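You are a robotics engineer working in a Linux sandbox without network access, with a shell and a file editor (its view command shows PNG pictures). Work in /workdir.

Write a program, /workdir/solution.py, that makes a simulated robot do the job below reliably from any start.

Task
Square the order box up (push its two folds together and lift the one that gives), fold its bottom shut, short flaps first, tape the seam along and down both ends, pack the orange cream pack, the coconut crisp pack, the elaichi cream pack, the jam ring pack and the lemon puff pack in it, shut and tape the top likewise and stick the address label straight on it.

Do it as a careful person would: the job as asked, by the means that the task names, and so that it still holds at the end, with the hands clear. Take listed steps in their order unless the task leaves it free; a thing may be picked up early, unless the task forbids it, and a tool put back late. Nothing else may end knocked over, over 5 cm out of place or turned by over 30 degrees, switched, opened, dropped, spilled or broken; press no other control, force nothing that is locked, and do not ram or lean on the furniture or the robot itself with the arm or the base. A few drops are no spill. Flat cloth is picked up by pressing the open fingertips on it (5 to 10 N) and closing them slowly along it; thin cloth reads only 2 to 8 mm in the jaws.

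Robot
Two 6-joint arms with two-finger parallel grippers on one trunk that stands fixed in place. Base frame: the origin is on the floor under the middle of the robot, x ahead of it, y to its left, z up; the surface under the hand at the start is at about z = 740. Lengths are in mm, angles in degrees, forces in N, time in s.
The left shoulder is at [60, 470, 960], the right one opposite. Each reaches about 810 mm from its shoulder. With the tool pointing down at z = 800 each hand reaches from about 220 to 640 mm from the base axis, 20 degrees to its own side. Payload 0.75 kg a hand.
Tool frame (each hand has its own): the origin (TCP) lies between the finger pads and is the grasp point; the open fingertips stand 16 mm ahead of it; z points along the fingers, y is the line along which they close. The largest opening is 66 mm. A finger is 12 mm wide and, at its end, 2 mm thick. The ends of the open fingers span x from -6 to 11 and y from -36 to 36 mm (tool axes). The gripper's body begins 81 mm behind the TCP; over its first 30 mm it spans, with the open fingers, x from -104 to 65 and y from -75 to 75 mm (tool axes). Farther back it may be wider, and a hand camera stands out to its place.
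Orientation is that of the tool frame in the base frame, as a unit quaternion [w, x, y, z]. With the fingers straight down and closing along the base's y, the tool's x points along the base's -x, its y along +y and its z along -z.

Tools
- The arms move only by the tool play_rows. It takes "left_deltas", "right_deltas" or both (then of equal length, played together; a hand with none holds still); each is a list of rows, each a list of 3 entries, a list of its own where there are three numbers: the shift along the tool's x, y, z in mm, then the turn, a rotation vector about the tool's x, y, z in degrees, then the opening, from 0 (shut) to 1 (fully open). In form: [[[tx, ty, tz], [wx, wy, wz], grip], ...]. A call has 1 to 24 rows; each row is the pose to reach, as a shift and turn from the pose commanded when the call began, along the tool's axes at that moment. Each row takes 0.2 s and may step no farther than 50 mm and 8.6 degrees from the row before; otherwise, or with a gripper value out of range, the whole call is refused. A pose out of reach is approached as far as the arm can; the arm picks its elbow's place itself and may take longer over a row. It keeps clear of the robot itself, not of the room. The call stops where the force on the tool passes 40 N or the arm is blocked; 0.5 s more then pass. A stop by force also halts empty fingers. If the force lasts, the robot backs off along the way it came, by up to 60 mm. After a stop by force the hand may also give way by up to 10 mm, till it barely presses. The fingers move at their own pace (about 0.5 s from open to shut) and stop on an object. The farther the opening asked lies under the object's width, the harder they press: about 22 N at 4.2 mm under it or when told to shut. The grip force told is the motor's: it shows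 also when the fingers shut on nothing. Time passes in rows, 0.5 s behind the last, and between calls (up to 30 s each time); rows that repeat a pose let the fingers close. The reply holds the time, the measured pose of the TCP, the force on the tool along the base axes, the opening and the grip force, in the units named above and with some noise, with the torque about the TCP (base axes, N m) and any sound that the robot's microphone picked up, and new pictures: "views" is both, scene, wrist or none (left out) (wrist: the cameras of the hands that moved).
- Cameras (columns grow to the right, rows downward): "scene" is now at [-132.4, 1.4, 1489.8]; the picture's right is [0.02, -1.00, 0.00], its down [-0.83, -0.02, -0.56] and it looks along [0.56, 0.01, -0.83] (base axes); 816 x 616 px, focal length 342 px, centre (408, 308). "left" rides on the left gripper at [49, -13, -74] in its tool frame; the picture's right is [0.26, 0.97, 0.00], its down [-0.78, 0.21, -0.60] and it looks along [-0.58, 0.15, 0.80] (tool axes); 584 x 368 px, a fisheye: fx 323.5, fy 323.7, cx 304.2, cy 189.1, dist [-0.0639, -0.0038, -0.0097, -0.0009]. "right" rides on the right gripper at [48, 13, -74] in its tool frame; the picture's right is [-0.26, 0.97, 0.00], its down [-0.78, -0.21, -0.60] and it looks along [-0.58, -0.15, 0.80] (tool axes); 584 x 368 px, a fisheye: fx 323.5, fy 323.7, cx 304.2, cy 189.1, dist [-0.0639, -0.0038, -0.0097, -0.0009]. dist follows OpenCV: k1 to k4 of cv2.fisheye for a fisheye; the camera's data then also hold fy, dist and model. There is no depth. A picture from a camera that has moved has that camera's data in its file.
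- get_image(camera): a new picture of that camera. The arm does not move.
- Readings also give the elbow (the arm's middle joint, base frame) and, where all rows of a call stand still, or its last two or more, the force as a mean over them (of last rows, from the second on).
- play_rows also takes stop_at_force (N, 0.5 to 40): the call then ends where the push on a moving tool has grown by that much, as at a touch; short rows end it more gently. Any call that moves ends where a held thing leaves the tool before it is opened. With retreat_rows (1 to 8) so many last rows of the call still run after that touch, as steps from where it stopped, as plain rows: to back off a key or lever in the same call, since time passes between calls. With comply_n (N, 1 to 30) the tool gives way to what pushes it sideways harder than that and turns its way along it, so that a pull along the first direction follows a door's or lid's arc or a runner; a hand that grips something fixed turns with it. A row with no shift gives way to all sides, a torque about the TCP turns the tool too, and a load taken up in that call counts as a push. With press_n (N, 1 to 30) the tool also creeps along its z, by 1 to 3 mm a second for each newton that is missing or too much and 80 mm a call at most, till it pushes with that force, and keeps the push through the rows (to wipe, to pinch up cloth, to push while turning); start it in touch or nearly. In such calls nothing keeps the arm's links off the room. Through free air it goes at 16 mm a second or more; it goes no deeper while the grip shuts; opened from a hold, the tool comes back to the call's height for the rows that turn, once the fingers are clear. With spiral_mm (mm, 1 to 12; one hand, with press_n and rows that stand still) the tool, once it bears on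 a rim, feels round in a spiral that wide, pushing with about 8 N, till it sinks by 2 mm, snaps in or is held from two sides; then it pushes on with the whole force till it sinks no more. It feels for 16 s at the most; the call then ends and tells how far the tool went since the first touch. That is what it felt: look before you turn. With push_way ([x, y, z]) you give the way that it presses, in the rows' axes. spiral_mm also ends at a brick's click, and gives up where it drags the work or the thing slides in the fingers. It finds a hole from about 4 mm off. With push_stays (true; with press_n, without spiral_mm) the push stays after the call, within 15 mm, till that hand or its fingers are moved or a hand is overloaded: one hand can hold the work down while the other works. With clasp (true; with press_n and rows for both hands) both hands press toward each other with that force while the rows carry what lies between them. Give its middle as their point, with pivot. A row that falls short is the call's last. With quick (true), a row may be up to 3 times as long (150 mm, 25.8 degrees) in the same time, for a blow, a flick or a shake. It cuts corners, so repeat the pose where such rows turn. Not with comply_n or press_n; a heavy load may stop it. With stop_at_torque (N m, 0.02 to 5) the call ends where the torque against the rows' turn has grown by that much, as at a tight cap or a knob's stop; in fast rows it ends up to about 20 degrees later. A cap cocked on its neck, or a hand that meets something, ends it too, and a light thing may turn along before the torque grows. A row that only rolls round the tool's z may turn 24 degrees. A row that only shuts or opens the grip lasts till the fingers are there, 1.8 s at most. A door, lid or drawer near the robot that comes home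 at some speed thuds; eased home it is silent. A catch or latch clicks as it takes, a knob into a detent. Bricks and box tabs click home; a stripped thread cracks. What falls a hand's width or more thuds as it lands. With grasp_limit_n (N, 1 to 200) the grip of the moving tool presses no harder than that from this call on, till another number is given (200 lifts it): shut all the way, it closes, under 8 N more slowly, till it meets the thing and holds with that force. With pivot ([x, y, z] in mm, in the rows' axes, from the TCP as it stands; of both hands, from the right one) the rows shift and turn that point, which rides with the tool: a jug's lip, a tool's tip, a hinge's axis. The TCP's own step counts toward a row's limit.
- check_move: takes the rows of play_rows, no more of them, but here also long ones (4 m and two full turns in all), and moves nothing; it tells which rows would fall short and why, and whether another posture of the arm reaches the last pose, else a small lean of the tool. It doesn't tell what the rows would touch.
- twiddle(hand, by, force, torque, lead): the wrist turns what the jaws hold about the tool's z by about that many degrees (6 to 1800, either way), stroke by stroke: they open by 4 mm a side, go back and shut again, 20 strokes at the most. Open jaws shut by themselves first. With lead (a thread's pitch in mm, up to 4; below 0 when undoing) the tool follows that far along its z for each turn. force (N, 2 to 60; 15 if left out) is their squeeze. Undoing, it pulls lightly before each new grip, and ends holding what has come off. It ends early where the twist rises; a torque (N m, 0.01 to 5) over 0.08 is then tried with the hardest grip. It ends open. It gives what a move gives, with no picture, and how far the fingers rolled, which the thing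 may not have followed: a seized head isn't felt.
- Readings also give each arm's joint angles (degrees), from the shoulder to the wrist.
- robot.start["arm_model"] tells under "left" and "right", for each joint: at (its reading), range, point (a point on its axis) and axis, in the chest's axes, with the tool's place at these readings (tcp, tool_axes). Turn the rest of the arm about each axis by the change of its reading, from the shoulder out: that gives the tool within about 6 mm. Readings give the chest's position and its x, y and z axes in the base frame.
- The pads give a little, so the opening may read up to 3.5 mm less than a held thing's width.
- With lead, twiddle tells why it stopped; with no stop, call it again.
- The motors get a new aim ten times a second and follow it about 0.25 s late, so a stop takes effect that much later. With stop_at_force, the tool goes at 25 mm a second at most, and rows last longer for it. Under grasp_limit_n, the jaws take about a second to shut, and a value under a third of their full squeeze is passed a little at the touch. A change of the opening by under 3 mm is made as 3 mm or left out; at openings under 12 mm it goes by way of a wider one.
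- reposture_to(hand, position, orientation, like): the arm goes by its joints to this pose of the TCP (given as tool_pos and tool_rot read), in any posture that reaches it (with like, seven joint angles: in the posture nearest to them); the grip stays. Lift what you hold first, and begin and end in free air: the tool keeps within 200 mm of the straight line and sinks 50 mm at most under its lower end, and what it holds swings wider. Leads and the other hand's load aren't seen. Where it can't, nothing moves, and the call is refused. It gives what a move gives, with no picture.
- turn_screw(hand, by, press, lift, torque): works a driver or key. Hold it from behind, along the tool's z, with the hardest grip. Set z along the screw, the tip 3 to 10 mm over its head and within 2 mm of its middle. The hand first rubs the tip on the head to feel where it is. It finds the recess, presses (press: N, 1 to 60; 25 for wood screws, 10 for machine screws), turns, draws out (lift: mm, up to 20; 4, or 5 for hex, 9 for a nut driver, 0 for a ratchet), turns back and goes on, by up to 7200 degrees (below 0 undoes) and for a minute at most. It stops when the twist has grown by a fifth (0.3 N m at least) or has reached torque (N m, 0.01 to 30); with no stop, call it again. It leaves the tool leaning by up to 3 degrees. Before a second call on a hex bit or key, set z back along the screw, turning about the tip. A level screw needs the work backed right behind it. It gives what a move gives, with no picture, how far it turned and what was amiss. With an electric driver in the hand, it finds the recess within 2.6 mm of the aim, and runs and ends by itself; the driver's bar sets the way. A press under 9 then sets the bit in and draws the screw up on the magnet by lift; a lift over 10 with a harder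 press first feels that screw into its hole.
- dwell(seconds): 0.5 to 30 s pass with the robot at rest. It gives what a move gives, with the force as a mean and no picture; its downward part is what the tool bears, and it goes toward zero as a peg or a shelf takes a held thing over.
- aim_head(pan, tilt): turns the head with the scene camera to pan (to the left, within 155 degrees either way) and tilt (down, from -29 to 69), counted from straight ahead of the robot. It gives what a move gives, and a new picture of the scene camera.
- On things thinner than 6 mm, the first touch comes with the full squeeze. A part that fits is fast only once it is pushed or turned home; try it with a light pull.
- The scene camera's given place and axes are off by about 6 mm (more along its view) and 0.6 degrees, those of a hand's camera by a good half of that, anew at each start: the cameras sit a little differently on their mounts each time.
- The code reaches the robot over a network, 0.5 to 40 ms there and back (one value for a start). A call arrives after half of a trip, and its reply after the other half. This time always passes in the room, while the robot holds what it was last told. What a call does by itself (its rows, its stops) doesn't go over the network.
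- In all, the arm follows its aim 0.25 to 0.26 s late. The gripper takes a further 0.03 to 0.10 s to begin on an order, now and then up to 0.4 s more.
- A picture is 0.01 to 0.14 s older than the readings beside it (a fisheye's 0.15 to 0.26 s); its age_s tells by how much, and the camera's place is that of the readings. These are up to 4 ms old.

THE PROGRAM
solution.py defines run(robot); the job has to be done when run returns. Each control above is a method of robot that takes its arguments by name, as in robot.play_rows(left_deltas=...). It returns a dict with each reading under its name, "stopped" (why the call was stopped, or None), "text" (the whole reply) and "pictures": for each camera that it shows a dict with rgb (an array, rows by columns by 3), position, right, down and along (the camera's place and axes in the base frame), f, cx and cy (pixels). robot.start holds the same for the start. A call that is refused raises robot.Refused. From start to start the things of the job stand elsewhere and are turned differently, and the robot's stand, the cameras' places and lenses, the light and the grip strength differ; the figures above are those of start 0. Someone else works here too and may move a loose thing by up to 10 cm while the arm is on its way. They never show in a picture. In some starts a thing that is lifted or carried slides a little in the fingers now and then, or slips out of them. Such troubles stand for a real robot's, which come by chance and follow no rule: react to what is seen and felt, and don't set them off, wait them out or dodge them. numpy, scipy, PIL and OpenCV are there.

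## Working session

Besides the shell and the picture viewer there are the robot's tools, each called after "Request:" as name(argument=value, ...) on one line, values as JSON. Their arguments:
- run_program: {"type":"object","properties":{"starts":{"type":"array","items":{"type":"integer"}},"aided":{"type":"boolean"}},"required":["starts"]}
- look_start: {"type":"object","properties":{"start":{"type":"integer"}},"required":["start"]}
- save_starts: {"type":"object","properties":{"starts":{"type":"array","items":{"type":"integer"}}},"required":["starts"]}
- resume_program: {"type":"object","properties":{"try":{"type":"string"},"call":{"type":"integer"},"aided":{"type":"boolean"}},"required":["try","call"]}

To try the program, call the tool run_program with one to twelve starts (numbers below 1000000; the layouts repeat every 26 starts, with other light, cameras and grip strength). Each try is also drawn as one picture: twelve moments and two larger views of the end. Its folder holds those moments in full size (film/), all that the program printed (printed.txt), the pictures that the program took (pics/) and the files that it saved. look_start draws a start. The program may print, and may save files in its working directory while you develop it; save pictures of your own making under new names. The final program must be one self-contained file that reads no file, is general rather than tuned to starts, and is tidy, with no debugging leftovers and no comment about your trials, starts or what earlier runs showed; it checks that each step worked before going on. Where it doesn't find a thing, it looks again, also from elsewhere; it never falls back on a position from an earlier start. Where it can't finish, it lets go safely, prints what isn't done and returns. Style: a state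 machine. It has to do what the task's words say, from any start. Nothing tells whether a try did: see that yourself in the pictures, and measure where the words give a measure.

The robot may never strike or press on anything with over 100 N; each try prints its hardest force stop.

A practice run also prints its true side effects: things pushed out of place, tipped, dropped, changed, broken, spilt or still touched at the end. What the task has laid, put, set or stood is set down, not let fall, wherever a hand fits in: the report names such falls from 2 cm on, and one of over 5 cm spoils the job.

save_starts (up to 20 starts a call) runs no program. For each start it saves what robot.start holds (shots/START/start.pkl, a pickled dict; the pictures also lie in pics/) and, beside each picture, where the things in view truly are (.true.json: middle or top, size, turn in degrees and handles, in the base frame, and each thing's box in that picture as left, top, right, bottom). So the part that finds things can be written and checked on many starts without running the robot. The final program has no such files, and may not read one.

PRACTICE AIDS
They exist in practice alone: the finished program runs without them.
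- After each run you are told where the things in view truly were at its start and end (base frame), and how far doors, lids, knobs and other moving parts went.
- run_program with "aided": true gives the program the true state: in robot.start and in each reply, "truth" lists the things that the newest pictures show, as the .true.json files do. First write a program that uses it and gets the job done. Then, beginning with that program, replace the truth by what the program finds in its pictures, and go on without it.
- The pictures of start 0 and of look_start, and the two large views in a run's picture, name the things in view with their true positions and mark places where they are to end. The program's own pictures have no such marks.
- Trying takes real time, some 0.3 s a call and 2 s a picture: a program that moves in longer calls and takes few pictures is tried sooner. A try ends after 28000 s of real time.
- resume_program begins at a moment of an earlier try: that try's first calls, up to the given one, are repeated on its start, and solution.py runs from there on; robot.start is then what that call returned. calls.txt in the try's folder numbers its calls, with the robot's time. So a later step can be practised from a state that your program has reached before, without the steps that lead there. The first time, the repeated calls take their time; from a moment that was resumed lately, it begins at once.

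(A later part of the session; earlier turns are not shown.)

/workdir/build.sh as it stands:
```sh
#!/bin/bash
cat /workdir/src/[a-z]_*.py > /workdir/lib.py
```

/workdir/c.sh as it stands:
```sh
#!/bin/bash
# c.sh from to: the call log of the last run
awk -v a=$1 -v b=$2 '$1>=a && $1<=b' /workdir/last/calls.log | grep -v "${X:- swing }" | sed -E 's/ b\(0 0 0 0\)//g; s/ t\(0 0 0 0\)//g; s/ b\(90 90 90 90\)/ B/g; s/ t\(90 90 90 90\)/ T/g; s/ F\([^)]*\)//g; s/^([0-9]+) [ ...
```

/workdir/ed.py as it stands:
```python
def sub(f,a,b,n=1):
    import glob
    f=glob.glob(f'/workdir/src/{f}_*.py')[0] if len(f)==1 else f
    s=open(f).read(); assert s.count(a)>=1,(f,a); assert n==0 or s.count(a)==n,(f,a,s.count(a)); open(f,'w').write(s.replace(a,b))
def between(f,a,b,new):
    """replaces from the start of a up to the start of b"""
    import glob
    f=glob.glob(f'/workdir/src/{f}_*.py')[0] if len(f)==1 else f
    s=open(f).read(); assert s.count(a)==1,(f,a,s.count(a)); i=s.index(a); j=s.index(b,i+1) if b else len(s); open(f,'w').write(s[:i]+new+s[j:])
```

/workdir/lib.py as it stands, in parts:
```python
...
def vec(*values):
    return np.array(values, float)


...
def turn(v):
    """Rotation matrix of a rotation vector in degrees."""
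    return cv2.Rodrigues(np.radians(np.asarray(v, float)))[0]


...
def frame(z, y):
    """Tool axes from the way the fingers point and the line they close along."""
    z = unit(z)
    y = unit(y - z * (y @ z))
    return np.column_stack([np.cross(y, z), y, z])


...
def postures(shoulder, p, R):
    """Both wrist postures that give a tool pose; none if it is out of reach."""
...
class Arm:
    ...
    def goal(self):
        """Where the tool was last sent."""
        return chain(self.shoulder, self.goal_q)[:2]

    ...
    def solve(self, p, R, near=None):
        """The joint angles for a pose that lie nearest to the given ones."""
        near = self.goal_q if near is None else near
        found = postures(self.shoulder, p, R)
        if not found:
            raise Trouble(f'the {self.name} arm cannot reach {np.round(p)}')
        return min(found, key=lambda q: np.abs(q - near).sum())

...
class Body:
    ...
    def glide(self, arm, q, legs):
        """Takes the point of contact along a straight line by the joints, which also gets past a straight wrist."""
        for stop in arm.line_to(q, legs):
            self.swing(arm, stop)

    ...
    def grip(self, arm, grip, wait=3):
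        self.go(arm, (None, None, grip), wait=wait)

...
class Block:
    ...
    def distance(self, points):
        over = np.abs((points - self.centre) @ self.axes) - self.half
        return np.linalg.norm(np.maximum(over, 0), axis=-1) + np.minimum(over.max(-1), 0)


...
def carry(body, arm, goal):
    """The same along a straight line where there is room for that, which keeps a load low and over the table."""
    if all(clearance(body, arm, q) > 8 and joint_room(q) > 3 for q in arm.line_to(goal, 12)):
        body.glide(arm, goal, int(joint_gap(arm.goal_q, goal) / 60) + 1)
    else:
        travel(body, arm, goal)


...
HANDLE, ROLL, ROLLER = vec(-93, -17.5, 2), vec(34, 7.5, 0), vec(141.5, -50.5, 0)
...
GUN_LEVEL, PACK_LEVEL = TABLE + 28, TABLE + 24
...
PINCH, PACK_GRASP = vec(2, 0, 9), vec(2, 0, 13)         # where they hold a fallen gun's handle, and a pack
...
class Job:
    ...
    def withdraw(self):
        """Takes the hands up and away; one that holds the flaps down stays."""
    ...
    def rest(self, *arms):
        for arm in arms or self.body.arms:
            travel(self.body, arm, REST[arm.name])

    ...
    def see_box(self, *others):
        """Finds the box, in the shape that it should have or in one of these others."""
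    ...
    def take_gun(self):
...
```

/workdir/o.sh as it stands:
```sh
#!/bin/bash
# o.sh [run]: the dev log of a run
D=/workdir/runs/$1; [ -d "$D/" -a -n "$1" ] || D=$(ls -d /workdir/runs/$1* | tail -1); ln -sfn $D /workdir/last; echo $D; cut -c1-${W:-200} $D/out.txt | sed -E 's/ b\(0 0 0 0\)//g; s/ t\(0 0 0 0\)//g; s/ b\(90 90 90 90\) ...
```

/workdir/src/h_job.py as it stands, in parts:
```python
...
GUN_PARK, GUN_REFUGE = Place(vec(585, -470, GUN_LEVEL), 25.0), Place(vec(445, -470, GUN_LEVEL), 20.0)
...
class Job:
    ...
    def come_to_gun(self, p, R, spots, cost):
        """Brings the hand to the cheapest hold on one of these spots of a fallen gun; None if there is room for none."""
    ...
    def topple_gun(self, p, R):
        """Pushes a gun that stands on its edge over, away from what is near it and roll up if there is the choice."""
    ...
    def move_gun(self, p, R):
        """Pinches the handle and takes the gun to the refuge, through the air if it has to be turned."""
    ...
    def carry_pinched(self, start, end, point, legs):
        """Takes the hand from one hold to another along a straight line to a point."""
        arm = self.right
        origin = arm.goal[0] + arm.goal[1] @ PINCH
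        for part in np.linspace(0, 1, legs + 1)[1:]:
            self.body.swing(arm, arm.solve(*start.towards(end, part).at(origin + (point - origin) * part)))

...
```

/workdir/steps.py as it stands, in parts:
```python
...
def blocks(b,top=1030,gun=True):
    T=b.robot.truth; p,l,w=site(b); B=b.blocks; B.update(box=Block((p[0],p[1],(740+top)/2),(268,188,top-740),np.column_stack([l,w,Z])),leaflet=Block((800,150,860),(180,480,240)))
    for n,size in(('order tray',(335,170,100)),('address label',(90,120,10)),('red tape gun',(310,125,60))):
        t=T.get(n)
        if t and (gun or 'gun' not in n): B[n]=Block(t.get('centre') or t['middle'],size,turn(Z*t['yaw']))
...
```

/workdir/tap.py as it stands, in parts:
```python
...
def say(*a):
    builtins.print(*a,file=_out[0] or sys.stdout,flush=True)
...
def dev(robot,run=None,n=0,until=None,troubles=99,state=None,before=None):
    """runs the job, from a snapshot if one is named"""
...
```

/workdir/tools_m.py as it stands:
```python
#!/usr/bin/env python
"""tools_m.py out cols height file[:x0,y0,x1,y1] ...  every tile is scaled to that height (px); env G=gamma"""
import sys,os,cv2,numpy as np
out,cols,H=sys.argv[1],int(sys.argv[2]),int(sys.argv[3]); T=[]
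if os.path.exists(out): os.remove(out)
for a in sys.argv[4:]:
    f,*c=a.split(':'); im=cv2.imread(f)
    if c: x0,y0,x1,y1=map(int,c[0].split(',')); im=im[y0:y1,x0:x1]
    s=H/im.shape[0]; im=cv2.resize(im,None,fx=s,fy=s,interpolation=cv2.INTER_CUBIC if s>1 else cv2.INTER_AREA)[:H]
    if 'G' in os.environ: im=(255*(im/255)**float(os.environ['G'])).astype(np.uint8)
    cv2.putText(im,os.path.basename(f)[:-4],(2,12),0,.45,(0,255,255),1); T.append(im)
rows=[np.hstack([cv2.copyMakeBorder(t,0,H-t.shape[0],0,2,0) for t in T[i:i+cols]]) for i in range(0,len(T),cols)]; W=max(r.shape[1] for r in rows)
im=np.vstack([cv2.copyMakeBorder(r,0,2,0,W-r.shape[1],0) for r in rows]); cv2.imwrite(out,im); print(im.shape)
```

```bash
cd /workdir; W=170 N=400 ./o.sh 101_start143 | grep -B14 -A12 "passed its limit" | cut -c1-175; echo; W=170 N=400 ./o.sh 101_start142 | grep -B42 -A22 "does not come to lie" | cut -c1-175
```

```text
      621 fit yellow (393 59 810) 2 share 0.61 off (1 2 0)
    621 placed lemon puff pack (16 -9) tw1 (393 59 810) T(405 55 809) yaw2.0 tilt0
== 621 shut_flaps try0 t=979 real=1153 [392.9 35.6 yaw90.9 r0 s92 B t(0 0 1 0)]
    623 see_box [384.2 42.7 yaw91.0 r0 s90 B] c0.17 T[392.9 35.6 yaw90.9 r0 s92 B t(0 0 1 0)]
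    640 see_box [376.3 -122.3 yaw140.6 r0 s90 B] c0.11 T[387.2 -127.3 yaw140.6 r0 s92 B t(0 -1 1 1)]
    654 see_box [378.0 -113.8 yaw139.5 r0 s90 B] c0.11 T[389.1 -118.8 yaw139.4 r0 s92 B t(0 -1 1 1)]
    682 start_long_flap [378.0 -113.8 yaw139.5 r0 s90 B t(0 88 0 90)] T[386.3 -120.2 yaw139.2 r0 s91 B t(36 88 1 95)]
    692 start_long_flap [367.7 -122.1 yaw143.0 r0 s90 B t(52 88 0 88)] T[378.6 -127.3 yaw143.9 r0 s91 B t(34 89 51 88)]
    700 see_box [367.2 -124.0 yaw143.6 r0 s90 B T] c0.18 T[378.4 -127.2 yaw143.9 r0 s91 B T]
== 700 tape_seam try0 t=1127 real=1275 [378.4 -127.2 yaw143.9 r0 s91 B T]
    702 see_box [366.7 -124.0 yaw143.8 r0 s90 B T] c0.17 T[378.4 -127.2 yaw143.9 r0 s91 B T]
    704 find_gun (585 -465 768) 25 T?
      710 fit tape (584 -466 768) 26 share 0.44 off (-2 0 0)
  !! at tape_seam:2149/take_gun:1669/grip:419/go:413/move:394/_play:408
  !! 718 tape_seam: stopped in row 1 (right hand): the force on the tool passed its limit at 40 N (the readings are from after the stop)
== 722 tape_seam try1 t=1157 real=1295 [377.9 -127.2 yaw143.8 r0 s91 B T]
    724 see_box [366.0 -123.3 yaw143.5 r0 s90 B T] c0.18 T[377.9 -127.2 yaw143.8 r0 s91 B T]
    726 find_gun (584 -461 768) 22 T?
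      732 fit tape (583 -461 768) 23 share 0.44 off (-1 0 0)
    744 see_box [365.8 -123.0 yaw143.5 r0 s90 B T] c0.18 T[377.8 -127.3 yaw143.8 r0 s91 B T]
    744 gun_sag 6 T(35 6 -4 0)tw-1
    754 roll_tape (-172 34 -15) True rips 2 SNAP R(576 -265 1062) push(-1 -1 2) o22 TR(-164 -4 32) box(378 -127 144)
    756 see_gun_in_hand seat[33.2  0.   0.  -6.5] T(34 -1 8 -4)tw-1 (-170 -8 32) TR(-164 -4 32) box(378 -127 144)
    764 roll_tape (-152 34 -10) True rips 3  R(543 -251 1068) push(1 1 1) o22 TR(-166 6 22) box(378 -127 144)
    765 roll_tape (-116 34 -10) True rips 3  R(513 -231 1068) push(2 2 0) o22 TR(-130 4 22) box(378 -127 144)
    767 see_roller seat[32.3  0.   0.  -6.5] T(36 3 8 -4)tw6 (-115 7 32) TR(-130 4 22) box(378 -127 144)
    776 roll_tape (-49 36 -10) True rips 1  R(462 -189 1076) push(1 1 -1) o22 TR(-33 0 42) box(378 -127 144)

    677 lifted L(520 408 1006) push(1 0 0) o46 T(519 406 982) yaw-89.0 tilt1
    679 see_box [383.4 36.4 yaw91.2 r0 s90 B] c0.17 T[384.5 33.8 yaw92.0 r0 s92 B t(0 0 1 0)]
== 687 has_pack try0 t=1054 real=1227 [384.6 33.7 yaw92.0 r0 s92 B t(0 0 1 0)]
      693 fit red (394 -13 814) 3 share 0.62 off (-1 0 0)
    693 placed jam ring pack (-49 -9) tw2 (394 -13 814) T(396 -11 813) yaw2.0 tilt0
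== 693 pack try0 t=1061 real=1230 [384.6 33.8 yaw92.0 r0 s92 B t(0 0 1 0)]
== 693 has_pack try0 t=1061 real=1230 [384.6 33.8 yaw92.0 r0 s92 B t(0 0 1 0)]
    695 see_box [383.4 36.2 yaw91.2 r0 s90 B] c0.16 T[384.6 33.8 yaw92.0 r0 s92 B t(0 0 1 0)]
    698 see_pack lemon puff pack (618 397 764) 89.2 T(614 400 766) yaw-87.0 tilt0
      705 fit yellow (615 399 764) 92 share 0.66 off (6 -1 0)
      708 fit yellow (616 400 764) 91 share 0.32 off (1 -1 0)
    708 lift_pack (615 399 790) tilt0 yaw2 T(614 400 766) yaw-87.0 tilt0
    712 lifted L(520 400 1003) push(-1 0 2) o46 T(519 401 979) yaw-87.0 tilt1
    714 see_box [383.6 36.4 yaw91.3 r0 s90 B] c0.17 T[384.5 33.8 yaw92.0 r0 s92 B t(0 0 1 0)]
== 722 has_pack try0 t=1098 real=1259 [384.6 33.8 yaw92.0 r0 s92 B t(0 0 1 0)]
      728 fit yellow (390 48 810) 1 share 0.61 off (1 1 0)
    728 placed lemon puff pack (12 -6) tw-0 (390 48 810) T(391 48 809) yaw2.0 tilt0
== 728 shut_flaps try0 t=1105 real=1262 [384.6 33.8 yaw92.0 r0 s92 B t(0 0 1 0)]
    730 see_box [383.4 36.3 yaw91.2 r0 s90 B] c0.16 T[384.6 33.8 yaw92.0 r0 s92 B t(0 0 1 0)]
    747 see_box [375.4 -122.1 yaw140.8 r0 s90 B] c0.10 T[381.2 -123.7 yaw141.6 r0 s92 B t(0 -1 1 1)]
    761 see_box [378.4 -113.2 yaw139.5 r0 s90 B] c0.11 T[383.3 -115.3 yaw140.2 r0 s92 B t(0 -1 1 0)]
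    789 start_long_flap [378.4 -113.2 yaw139.5 r0 s90 B t(0 88 0 90)] T[382.3 -115.6 yaw140.0 r0 s92 B t(44 88 0 95)]
    799 start_long_flap [370.8 -119.2 yaw141.9 r0 s90 B t(52 88 0 88)] T[376.3 -120.3 yaw143.3 r0 s92 B t(42 89 49 89)]
    807 see_box [370.8 -119.4 yaw142.7 r0 s90 B T] c0.16 T[376.2 -120.3 yaw143.3 r0 s92 B T]
== 807 tape_seam try0 t=1255 real=1380 [376.2 -120.3 yaw143.3 r0 s92 B T]
    809 see_box [369.4 -118.1 yaw142.2 r0 s90 B T] c0.16 T[376.2 -120.3 yaw143.3 r0 s92 B T]
    811 find_gun None T?
    819 fallen gun (592 -516 786) h (522 -572 758) yaw38 tilt90 T?
    pinch ('(39 49 55)', np.float64(1.0), np.float64(12.0), np.float64(0.0), '(-10 51 49 9 71 -49)')
    839 find_gun None T?
    847 fallen gun (537 -463 786) h (498 -545 758) yaw63 tilt90 T?
    pinch ('(39 49 55)', np.float64(1.0), np.float64(0.0), np.float64(0.0), '(1 45 61 0 74 -62)')
    867 find_gun None T?
    874 fallen gun (472 -440 786) h (471 -531 758) yaw88 tilt90 T?
    pinch ('(39 49 55)', np.float64(1.0), np.float64(0.0), np.float64(0.0), '(8 31 86 0 63 -80)')
    893 find_gun None T?
    900 fallen gun (400 -447 786) h (435 -531 758) yaw112 tilt90 T?
    pinch ('(39 49 -55)', np.float64(-1.0), np.float64(0.0), np.float64(0.0), '(6 1 133 0 46 75)')
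    918 find_gun None T?
    925 fallen gun (469 -434 786) h (468 -524 758) yaw88 tilt90 T?
    pinch ('(39 49 55)', np.float64(1.0), np.float64(0.0), np.float64(0.0), '(8 31 87 0 63 -79)')
  !! at tape_seam:2149/take_gun:1654
  !! 942 tape_seam: the tape gun does not come to lie well
== 944 tape_seam try1 t=1430 real=1566 [375.6 -120.3 yaw143.3 r0 s92 B T]
    946 see_box [369.4 -118.1 yaw142.2 r0 s90 B T] c0.15 T[375.6 -120.3 yaw143.3 r0 s92 B T]
    948 find_gun None T?
    955 fallen gun (400 -441 786) h (434 -525 758) yaw111 tilt90 T?
    pinch ('(39 49 -55)', np.float64(-1.0), np.float64(0.0), np.float64(0.0), '(8 1 133 0 46 77)')
    973 find_gun None T?
    980 fallen gun (467 -426 786) h (468 -516 758) yaw89 tilt90 T?
    pinch ('(39 49 55)', np.float64(1.0), np.float64(0.0), np.float64(0.0), '(10 31 87 0 62 -79)')
    999 find_gun None T?
    1006 fallen gun (399 -435 786) h (435 -518 758) yaw112 tilt90 T?
    pinch ('(39 49 -55)', np.float64(-1.0), np.float64(0.0), np.float64(0.0), '(9 1 133 0 46 76)')
    1024 find_gun None T?
    1031 fallen gun (466 -419 786) h (467 -509 758) yaw90 tilt90 T?
    pinch ('(39 49 55)', np.float64(1.0), np.float64(0.0), np.float64(0.0), '(11 30 87 0 62 -79)')
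    1050 find_gun (387 -431 768) 105 T?
      1056 fit tape (387 -431 768) 103 share 0.33 off (0 0 0)
    1068 see_box [370.5 -119.3 yaw142.7 r0 s90 B T] c0.14 T[375.3 -120.4 yaw143.4 r0 s92 B T]
    1068 gun_sag 12 T(35 0 -4 -1)tw-1
    1078 roll_tape (-172 34 -15) True rips 4 SNAP R(578 -266 1063) push(0 0 2) o22 TR(-165 -5 34) box(375 -121 143)
    1080 see_gun_in_hand seat[35.   0.   0.  -2.8] T(35 0 3 -4)tw-1 (-171 -8 32) TR(-165 -6 34) box(375 -121 143)
    1088 roll_tape (-152 34 -10) True rips 3  R(549 -248 1068) push(1 1 1) o22 TR(-162 -6 24) box(375 -121 143)
    1089 roll_tape (-116 34 -10) True rips 3  R(520 -226 1068) push(2 2 1) o22 TR(-128 -7 24) box(375 -121 143)
```

```bash
cd /workdir; ./o.sh 101_start143 >/dev/null; ./c.sh 709 720 | cut -c1-230; ./c.sh 732 740 | cut -c1-230; ./o.sh 101_start142 >/dev/null; ./c.sh 826 838 | cut -c1-230; ls last/p | sed -n '/^8[0-9][0-9].*png/p' | tr '\n' ' '
```

```text
710 confirm:1544 look right
718 take_gun:1669 R(541 -502 758) lag(0 0 0) push(-1 0 0) o22   [377.8 -127.3 yaw143.8 r0 s91 B T]
719 withdraw:1444 R(541 -500 758) lag(0 1 0) push(0 -1 0) o36   [377.8 -127.3 yaw143.8 r0 s91 B T]
720 lift_off:424 R(530 -507 1013) lag(0 0 1) push(0 0 -1) o36   [377.9 -127.2 yaw143.8 r0 s91 B T]
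732 confirm:1544 look right
740 take_gun:1669 R(537 -499 759) lag(-1 0 -1) push(-2 0 3) o22   [377.8 -127.3 yaw143.8 r0 s91 B T]
831 fetch_gun:1701 R(608 -483 850) lag(0 -1 1) push(0 0 0) o60   [376.2 -120.3 yaw143.3 r0 s92 B T]
807_scene.png 809_scene.png 811_scene.png 813_scene.png 819_right.png 839_scene.png 841_scene.png 847_right.png 867_scene.png 869_scene.png 874_right.png 893_scene.png 895_scene.png 
```

```bash
cd /workdir; cat c.sh; grep -E "^(71[0-9]|73[3-9]|740)[ :]" runs/101_start143/calls.txt | cut -c1-200 | head -24; ls runs/101_start143/; ./tools_m.py tmp/m.png 2 330 last/p/819_right.png last/p/847_right.png last/p/813_scene.png:450,250,816,560 last/p/841_scene.png:450,250,816,560
```

```text
#!/bin/bash
# c.sh from to: the call log of the last run
awk -v a=$1 -v b=$2 '$1>=a && $1<=b' /workdir/last/calls.log | grep -v "${X:- swing }" | sed -E 's/ b\(0 0 0 0\)//g; s/ t\(0 0 0 0\)//g; s/ b\(90 90 90 90\)/ B/g; s/ t\(90 90 90 90\)/ T/g; s/ F\([^)]*\)//g; s/^([0-9]+) [^ ]*\/([a-z_]+:[0-9]+) /\1 \2 /' | cut -c1-${W:-230}
710 1142.5 s get_image
711 1143.4 s reposture_to
712 1144.2 s reposture_to
713 1145.0 s reposture_to
714 1145.7 s reposture_to
715 1146.5 s reposture_to
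716 1147.2 s play_rows
717 1148.5 s reposture_to
718 1149.2 s reposture_to
719 1150.8 s play_rows
733 1168.4 s reposture_to
734 1169.2 s reposture_to
735 1170.0 s reposture_to
736 1170.7 s reposture_to
737 1171.4 s reposture_to
738 1172.2 s reposture_to
739 1173.0 s reposture_to
740 1174.7 s play_rows
calls.log
calls.txt
film
film.png
log.pkl
out.txt
p
pics
printed.txt
snap
solution.py
(664, 1052, 3)
```

View /workdir/tmp/m.png

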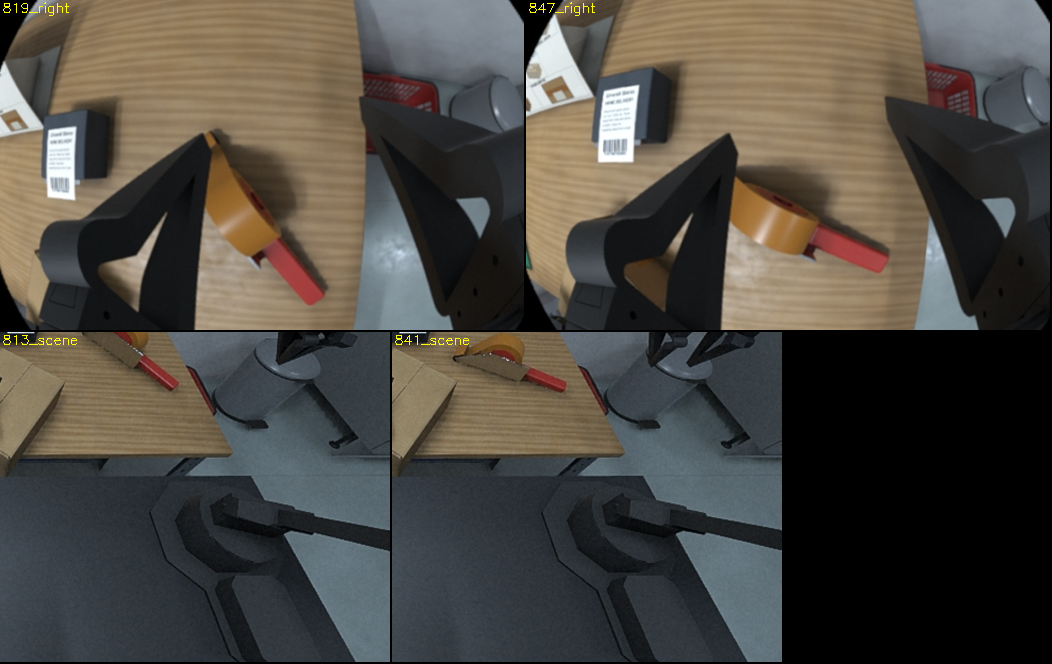

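```bash
cd /workdir; grep -E "^(71[0-8]|73[2-9]|740) " runs/101_start143/calls.log | sed -E 's/\[.*//' | cut -c1-200; sed -n '/^def dev/,/^def /p' tap.py | head -70
```

```text
710 tape_seam:2149/take_gun:1661/confirm:1544 look right
711 tape_seam:2149/take_gun:1664/glide:373 swing R(539 -505 782) q(-11 31 109 50 23 -80)  
712 tape_seam:2149/take_gun:1664/glide:373 swing R(540 -505 764) q(-11 34 109 55 21 -86)  
713 tape_seam:2149/take_gun:1664/glide:373 swing R(541 -506 761) q(-11 34 109 55 21 -86)  
714 tape_seam:2149/take_gun:1664/glide:373 swing R(543 -506 760) q(-11 35 109 58 20 -89)  
715 tape_seam:2149/take_gun:1664/glide:373 swing R(542 -505 758) q(-11 35 109 58 20 -89)  
718 tape_seam:2149/take_gun:1669 R(541 -502 758) lag(0 0 0) push(-1 0 0) F(0 0 4) o22   
732 tape_seam:2149/take_gun:1661/confirm:1544 look right
733 tape_seam:2149/take_gun:1664/glide:373 swing R(536 -497 781) q(-10 30 111 51 20 -78)  
734 tape_seam:2149/take_gun:1664/glide:373 swing R(538 -498 764) q(-10 33 111 57 18 -85)  
735 tape_seam:2149/take_gun:1664/glide:373 swing R(538 -498 761) q(-10 34 111 59 18 -87)  
736 tape_seam:2149/take_gun:1664/glide:373 swing R(538 -498 759) q(-10 34 111 60 18 -88)  
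737 tape_seam:2149/take_gun:1664/glide:373 swing R(538 -499 758) q(-10 34 110 60 18 -87)  
738 tape_seam:2149/take_gun:1667/glide:373 swing R(537 -497 765) q(-10 33 111 57 19 -84)  
739 tape_seam:2149/take_gun:1667/glide:373 swing R(537 -497 759) q(-10 34 111 60 18 -88)  
740 tape_seam:2149/take_gun:1669 R(537 -499 759) lag(-1 0 -1) push(-2 0 3) F(-2 0 3) o22   
def dev(robot,run=None,n=0,until=None,troubles=99,state=None,before=None):
    """runs the job, from a snapshot if one is named"""
    if run:
        job,name=pickle.load(open(f'/workdir/runs/{run}/snap/{n}.pkl','rb')); job.body.robot=Tap(robot,n)
    else: job,name=Job(Tap(robot)),None
    if not hasattr(job,'pack_homes'): job.pack_homes=pickle.load(open(min(__import__('glob').glob(f'/workdir/runs/{run}/snap/[1-9]*.pkl'),key=lambda f:int(f.split('/')[-1][:-4])),'rb'))[0].packs; job.pack_rise=13
    if not hasattr(job,'bare'): job.bare=[up_first_end, onto_seam, along_seam, down_last_end]
    JOB[0]=job; MAXTROUBLE[0]=troubles
    UNTIL[0]=(lambda s,name:name==until) if isinstance(until,str) else until
    name=state or name
    try:
        if before: before(job)
        job.run(name and getattr(job,name))
    except Halt:
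        say('HALT',job.body.robot.n)
        if not DRY[0]: job.body.look()
    except Exception:
        import traceback; say(traceback.format_exc()[-1500:])
    say('END',job.body.robot.n,f't={job.body.robot.t:.0f} real={time.time()-T0:.0f}')
    return job
def loadview(f):
```

```bash
cd /workdir; python - <<'EOF'
from ed import *
between('h', '    def topple_gun(self, p, R):', '    def move_gun(self, p, R):', '''    def topple_gun(self, p, R):
        """Tips a gun that stands on its edge over, away from what is near it and roll up if there is the choice.

        The fingertips lead the hand and rise with the roll, or the gun would only slide."""
        def way(hold):
            return -R[:, 2] * np.sign(hold.spot[2])

        def cost(hold, q):
            landing = (p + R @ ROLL + way(hold) * 90) * (1, 1, 0) + Z * GUN_LEVEL
            room = min(self.body.blocks[key].distance(landing) for key in ('box', 'feeder'))
            room = min(room, landing[0] - 290, landing[1] + 620)                # the table ends there
            return (5 * max(0, 60 - room) - hold.spot[2] / 2 + np.linalg.norm(landing - GUN_REFUGE.p) / 2
                    + 3 * abs(hold.tilt - 30 * way(hold) @ np.cross(Z, R[:, 0])))

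        arm = self.right
        self.body.grip(arm, 0, wait=1)
        hold = self.come_to_gun(p, R, [ROLL + R[2] * 26 + Z * side for side in (55, -55)], cost)
        if hold:
            self.carry_pinched(hold, hold, arm.goal[0] + arm.goal[1] @ PINCH + way(hold) * 95 + Z * 33, 5)
        return hold

''')
EOF
sed -n '/def topple_gun/,/def move_gun/p' src/h_job.py | tail -4; ./build.sh; ls runs/101_start142/snap | tr '\n' ' '; grep -n "def inject" -A28 tap.py | cut -c1-200
```

```text
            self.carry_pinched(hold, hold, arm.goal[0] + arm.goal[1] @ PINCH + way(hold) * 95 + Z * 33, 5)
        return hold

    def move_gun(self, p, R):
0.pkl 112.pkl 1145.pkl 1185.pkl 1219.pkl 1237.pkl 1261.pkl 178.pkl 201.pkl 265.pkl 362.pkl 382.pkl 399.pkl 439.pkl 466.pkl 472.pkl 502.pkl 508.pkl 544.pkl 577.pkl 651.pkl 657.pkl 687.pkl 693.pkl 722.pkl 728.pkl 73.pkl 807.pkl 944.pkl 276:def inject(robot,chance,limit=1):
277-    """dev only: lets the held thing fall now and then. chance: {(holds, name in stack): probability a call}"""
278-    import traceback
279-    rnd=np.random.default_rng(int(os.getcwd().split('/')[-1].replace('_start',''))); left={k:limit for k in chance}
280-    swing,play=Body.swing,Body._play
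281-    def due(arm):
282-        K=[t.name for t in traceback.extract_stack()]
283-        for k,p in chance.items():
284-            if arm.holds==k[0] and k[1] in K and left[k] and arm.opening>(12 if k[0]=='gun' else 28) and rnd.uniform()<p: left[k]-=1; return True
285-    def drop(s,arm):
286-        g=arm.grip; rows=[[[0,0,0],[0,0,0],v] for v in (min(1,(arm.opening+6)/66),)*3+(g,)*4]
287-        s.call('play_rows',**{arm.name+'_deltas':rows}); say('  !! DROP',s.robot.n,arm.holds,I(arm.pose[0]),where()); raise Trouble('dropped on purpose')
288-    def _swing(s,arm,q,*a,**k):
289-        if due(arm): swing(s,arm,arm.goal_q+(q-arm.goal_q)*rnd.uniform(.1,1)); drop(s,arm)
290-        swing(s,arm,q,*a,**k)
291-    def _play(s,plans):
292-        arm=next(iter(plans))
293-        if len(plans)==1 and arm.holds=='pack' and due(arm): play(s,{arm:plans[arm][:1+rnd.integers(len(plans[arm]))]}); drop(s,arm)
294-        play(s,plans)
295-    Body.swing,Body._play=_swing,_play
296-    return rnd,left
297-def drop_over_box(skip=()):
298-    """dev only: one pack of a job is let go over the open box"""
299-    S=int(os.getcwd().split('start')[-1]); rnd=np.random.default_rng(S+int(os.getcwd().split('/')[-1][:3])); which=[int(rnd.integers(1,6)) if S not in skip else -1]
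300-    ap=Job.approach
301-    def approach(s,routes):
302-        ap(s,routes); arm=s.left
303-        if arm.holds=='pack' and len(s.packs)==which[0]:
304-            which[0]=-1; p,R=arm.goal; al,ac=s.box.level_axes; off=al*rnd.choice([0,0,40,80,110])+ac*rnd.uniform(-20,20)
```

```bash
cd /workdir; cat > solution.py <<'EOF'
import sys; sys.path.insert(0,"/workdir")
from tap import *

def test(job):
    job.see_box()
    rnd=np.random.default_rng(5)
    for k in range(7):
        try:
            job.take_gun(); say('  >> TAKEN',job.body.robot.n)
            arm=job.right
            yaw=rnd.uniform(-20,60); roll=rnd.choice([-1,1])*rnd.uniform(60,85)
            R=turn(Z*yaw)@turn(X*roll)@turn(Y*20)@frame(-Z,Y)
            p=vec(rnd.uniform(450,560),rnd.uniform(-500,-450),900)
            q=max(postures(arm.shoulder,p,R),key=joint_room)
            carry(job.body,arm,q)
            job.body.glide(arm,arm.solve(p-Z*55,R),2)
            arm.hold(None); job.body.grip(arm,0.92); job.body.glide(arm,arm.solve(p+Z*80-R[:,2]*40,R),2); job.rest(arm)
            say('  >> DROPPED',job.body.robot.n,round(yaw),round(roll))
        except Trouble as t:
            say('  >> trouble',t); job.withdraw()
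    raise Halt

def run(robot): dev(robot,run='101_start142',n=807,before=test)
EOF
```

```text
(no output)
```

Request:
resume_program(try="101_start142", call=807, aided=true)

```text
start 142: the program ran to its end; ended at 1627 s after 336 calls; force stops 0; side effects: order box back top is still touched; order box front top is still touched; order gun is still touched; picture: runs/102_start142/film.png
truly, at the start (base frame, mm): orange cream pack middle [358.0, 393.0, 766.0], turned -87.0 degrees; order box inside top [421.0, 148.0, 833.0], turned -97.0 degrees; coconut crisp pack middle [422.0, 400.0, 766.0], turned -90.0 degrees; elaichi cream pack middle [486.0, 396.0, 766.0], turned -86.0 degrees; jam ring pack middle [550.0, 404.0, 766.0], turned -89.0 degrees; lemon puff pack middle [614.0, 400.0, 766.0], turned -87.0 degrees; address label middle [687.0, -190.0, 815.0], turned -90.0 degrees; order box back bottom flap middle [348.0, -24.0, 752.0], turned to 0.0 degrees (shut 90.0, open 0.0); order box front bottom flap middle [370.0, 155.0, 742.0], turned to 0.0 degrees (shut 90.0, open 0.0); order box back wall middle [446.0, -36.0, 752.0], turned to 178.0 degrees (shut 90.0, open 0.0); order box left bottom flap middle [379.0, 194.0, 749.0], turned to 0.0 degrees (shut 90.0, open 0.0); order box left wall middle [473.0, 182.0, 749.0], turned to 2.0 degrees (shut 90.0, open 0.0); order box back top flap middle [544.0, -49.0, 752.0], turned to 0.0 degrees (shut 90.0, open 0.0); order tray middle [486.0, 399.0, 746.0], turned -88.0 degrees; order box front top flap middle [566.0, 130.0, 742.0], turned to 0.0 degrees (shut 90.0, open 0.0); order box left top flap middle [567.0, 170.0, 749.0], turned to 0.0 degrees (shut 90.0, open 0.0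)
truly, at the end (base frame, mm): orange cream pack middle [462.0, -173.0, 769.0], turned 54.0 degrees; order box inside top [376.0, -120.0, 748.0], turned -36.0 degrees; coconut crisp pack middle [421.0, -140.0, 769.0], turned 57.0 degrees; elaichi cream pack middle [366.0, -104.0, 765.0], turned 54.0 degrees; jam ring pack middle [418.0, -138.0, 813.0], turned 54.0 degrees; lemon puff pack middle [369.0, -105.0, 809.0], turned 54.0 degrees; address label middle [687.0, -190.0, 815.0], turned -90.0 degrees; order box left top flap middle [303.0, -69.0, 844.0], turned to 90.0 degrees (shut 90.0, open 0.0); red tape gun middle [414.0, -388.0, 823.0], turned 40.0 degrees; order box left wall middle [267.0, -40.0, 795.0], turned to 91.8 degrees (shut 90.0, open 0.0); order box front top flap middle [403.0, -83.0, 848.0], turned to 90.3 degrees (shut 90.0, open 0.0); order box back top flap middle [343.0, -154.0, 848.0], turned to 90.3 degrees (shut 90.0, open 0.0); order box left bottom flap middle [303.0, -69.0, 745.0], turned to 89.8 degrees (shut 90.0, open 0.0); order box back wall middle [316.0, -191.0, 795.0], turned to 88.2 degrees (shut 90.0, open 0.0); order box front bottom flap middle [403.0, -83.0, 742.0], turned to 90.0 degrees (shut 90.0, open 0.0); order box back bottom flap middle [343.0, -154.0, 742.0], turned to 90.0 degrees (shut 90.0, open 0.0)
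truly, parts that move: order box back bottom flap turns from 90 (shut) to 0 (open) degrees: 0 at the start, 0 to 90.3 on the way, 90 at the end; order box front bottom flap turns from 90 (shut) to 0 (open) degrees: 0 at the start, 0 to 90.3 on the way, 90 at the end; order box back wall turns from 90 (shut) to 0 (open) degrees: 178 at the start, 45 to 178 on the way, 88.2 at the end; order box left bottom flap turns from 90 (shut) to 0 (open) degrees: 0 at the start, -4.8 to 145.1 on the way, 89.8 at the end; order box left wall turns from 90 (shut) to 0 (open) degrees: 2 at the start, 2 to 135 on the way, 91.8 at the end; order box back top flap turns from 90 (shut) to 0 (open) degrees: 0 at the start, -2.3 to 90.3 on the way, 90.3 at the end; order box front top flap turns from 90 (shut) to 0 (open) degrees: 0 at the start, -2.3 to 90.3 on the way, 90.3 at the end; order box left top flap turns from 90 (shut) to 0 (open) degrees: 0 at the start, -5.8 to 144.8 on the way, 90 at the end
```

```bash
cd /workdir; W=170 N=400 ./o.sh 102_start142 | sed -E 's/np.float64//g' | cut -c1-150 | head -70
```

```text
/workdir/runs/102_start142
    809 see_box [369.6 -118.1 yaw142.2 r0 s90 B T] c0.16 T[376.3 -120.2 yaw143.3 r0 s92 B T]
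    811 find_gun None T?
    819 fallen gun (592 -515 786) h (520 -570 758) yaw36 tilt90 T?
    pinch ('(37 33 55)', (1.0), (48.0), (30.0), '(-23 56 60 59 71 -70)')
    842 find_gun (545 -455 768) 43 T?
      848 fit tape (546 -456 768) 44 share 0.42 off (0 -1 0)
  >> TAKEN 858
  >> DROPPED 872 44 -73
    874 find_gun None T?
    881 fallen gun (441 -470 790) h (348 -463 773) yaw-3 tilt90 T?
    pinch ('(43 -17 55)', (1.0), (0.0), (-30.0), '(20 32 93 -29 70 37)')
    901 find_gun (424 -588 768) -26 T?
      908 fit tape (424 -589 768) -26 share 0.42 off (0 -1 0)
  >> TAKEN 918
REFUSED reposture_to it found no way there; nothing moved (-22 49 0 51 48 134 -28)
REFUSED reposture_to it found no way there; nothing moved (-22 51 0 57 45 129 -33)
REFUSED reposture_to it found no way there; nothing moved (-22 51 0 60 44 127 -35)
REFUSED reposture_to it found no way there; nothing moved (-22 51 0 60 44 127 -35)
  >> trouble reposture_to was refused: it found no way there; nothing moved
    937 find_gun None T?
    944 fallen gun (420 -332 768) h (357 -262 761) yaw-37 tilt177 T?
    pinch ('(-125 -18 2)', (-1.0), (0.0), (45.0), '(31 23 149 -25 -38 -85)')
REFUSED reposture_to it found no way there; nothing moved (-8 9 0 138 -182 -34 -27)
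REFUSED reposture_to it found no way there; nothing moved (-8 9 0 138 -182 -34 -27)
REFUSED reposture_to it found no way there; nothing moved (-8 9 0 138 -182 -34 -27)
REFUSED reposture_to it found no way there; nothing moved (-8 9 0 137 -181 -34 -27)
  >> trouble reposture_to was refused: it found no way there; nothing moved
    970 find_gun None T?
    977 fallen gun (452 -478 768) h (359 -492 761) yaw19 tilt177 T?
    pinch ('(-125 -18 2)', (1.0), (0.0), (0.0), '(-7 15 138 0 27 -26)')
    1013 find_gun (453 -466 768) 18 T?
      1020 fit tape (452 -465 768) 20 share 0.43 off (-1 1 0)
  >> TAKEN 1030
  >> DROPPED 1043 60 -66
    1045 find_gun None T?
    1052 fallen gun (572 -402 826) h (527 -418 907) yaw22 tilt90 T?
    pinch ('(-125 -18 2)', (1.0), (0.0), (0.0), '(6 21 84 0 75 -16)')
    1089 find_gun None T?
    1097 fallen gun (459 -483 786) h (375 -516 758) yaw20 tilt90 T?
    pinch ('(37 33 55)', (1.0), (0.0), (30.0), '(-17 41 76 24 83 -44)')
    1117 find_gun (410 -388 768) 40 T?
      1125 fit tape (410 -388 768) 40 share 0.41 off (0 0 0)
  >> TAKEN 1135
Traceback (most recent call last):
  File "/workdir/tap.py", line 139, in dev
    if before: before(job)
               ~~~~~~^^^^^
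  File "solution.py", line 14, in test
    q=max(postures(arm.shoulder,p,R),key=joint_room)
ValueError: max() iterable argument is empty

END 1135 t=1627 real=642
```

```bash
cd /workdir; ls runs | sed -E 's/_start.*//' | uniq -c | tail -12 | tr '\n' ' '; grep -rl "let fall" runs/*/*.txt 2>/dev/null | head
```

```text
      3 091       1 092      11 093      12 094      12 095       8 096      12 097      12 098      12 099      12 100      12 101       1 102 
```

```bash
cd /workdir; python - <<'EOF'
from ed import *
sub('h', 'way(hold) * 90) * (1, 1, 0)', 'way(hold) * 115) * (1, 1, 0)')
EOF
./build.sh; python tmp/ends.py 101; cat tmp/ends.py | head -30
```

```text
import sys,glob,re; sys.path.insert(0,'/workdir')
from tap import *
ims=[];names=[]
for d in sorted(sum((glob.glob(f'/workdir/runs/{p}*') for p in sys.argv[1:]),[])):
    last={}; sc=None
    for l in open(d+'/calls.log'):
        if 'look scene' in l: sc=int(l.split()[0])
        if 'check_tape' in l and 'peek' in l and 'look' in l:
            n=int(l.split()[0]); v=loadview(f'{d}/p/{n:03d}_right'); last[v.box.end]=(v,loadview(f'{d}/p/{sc:03d}_scene'))
    for end,(v,s) in last.items():
        box=v.box; along,across=box.level_axes
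        for w,side in((v,-1),(s,1)):
            im=ortho(w,box.lid+side*134*along,across,-Z,(-50,50),(-10,115),1.3,0)
            im=np.clip(im*(110/np.median(im)),0,255).astype(np.uint8)
            for z in(0,25,50,75,100): cv2.line(im,(0,int((z+10)*1.3)),(8,int((z+10)*1.3)),(0,255,255),1)
            ims.append(im); names.append(d.split('start')[-1]+end[0]+'FL'[side>0])
sheet(ims,12,162,names=names)
```

View /workdir/tmp/m.png

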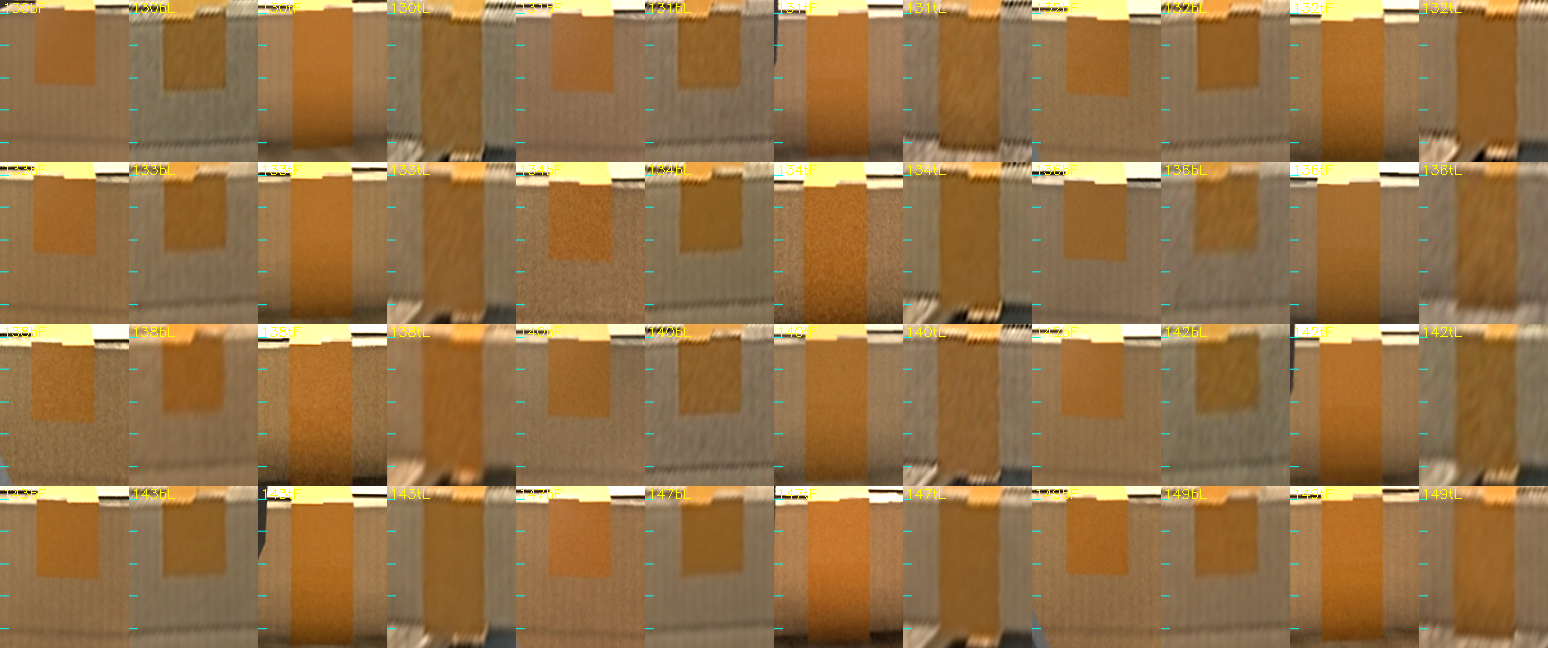

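```bash
cd /workdir; ./build.sh; cp lib.py solution.py; rm -rf src_103; cp -r src src_103; python tmp/unused.py; grep -n -E "open\(|pickle|import tap|/workdir" solution.py; wc -l solution.py
```

```text
unused const _
unused local topple_gun q
2441 solution.py
```

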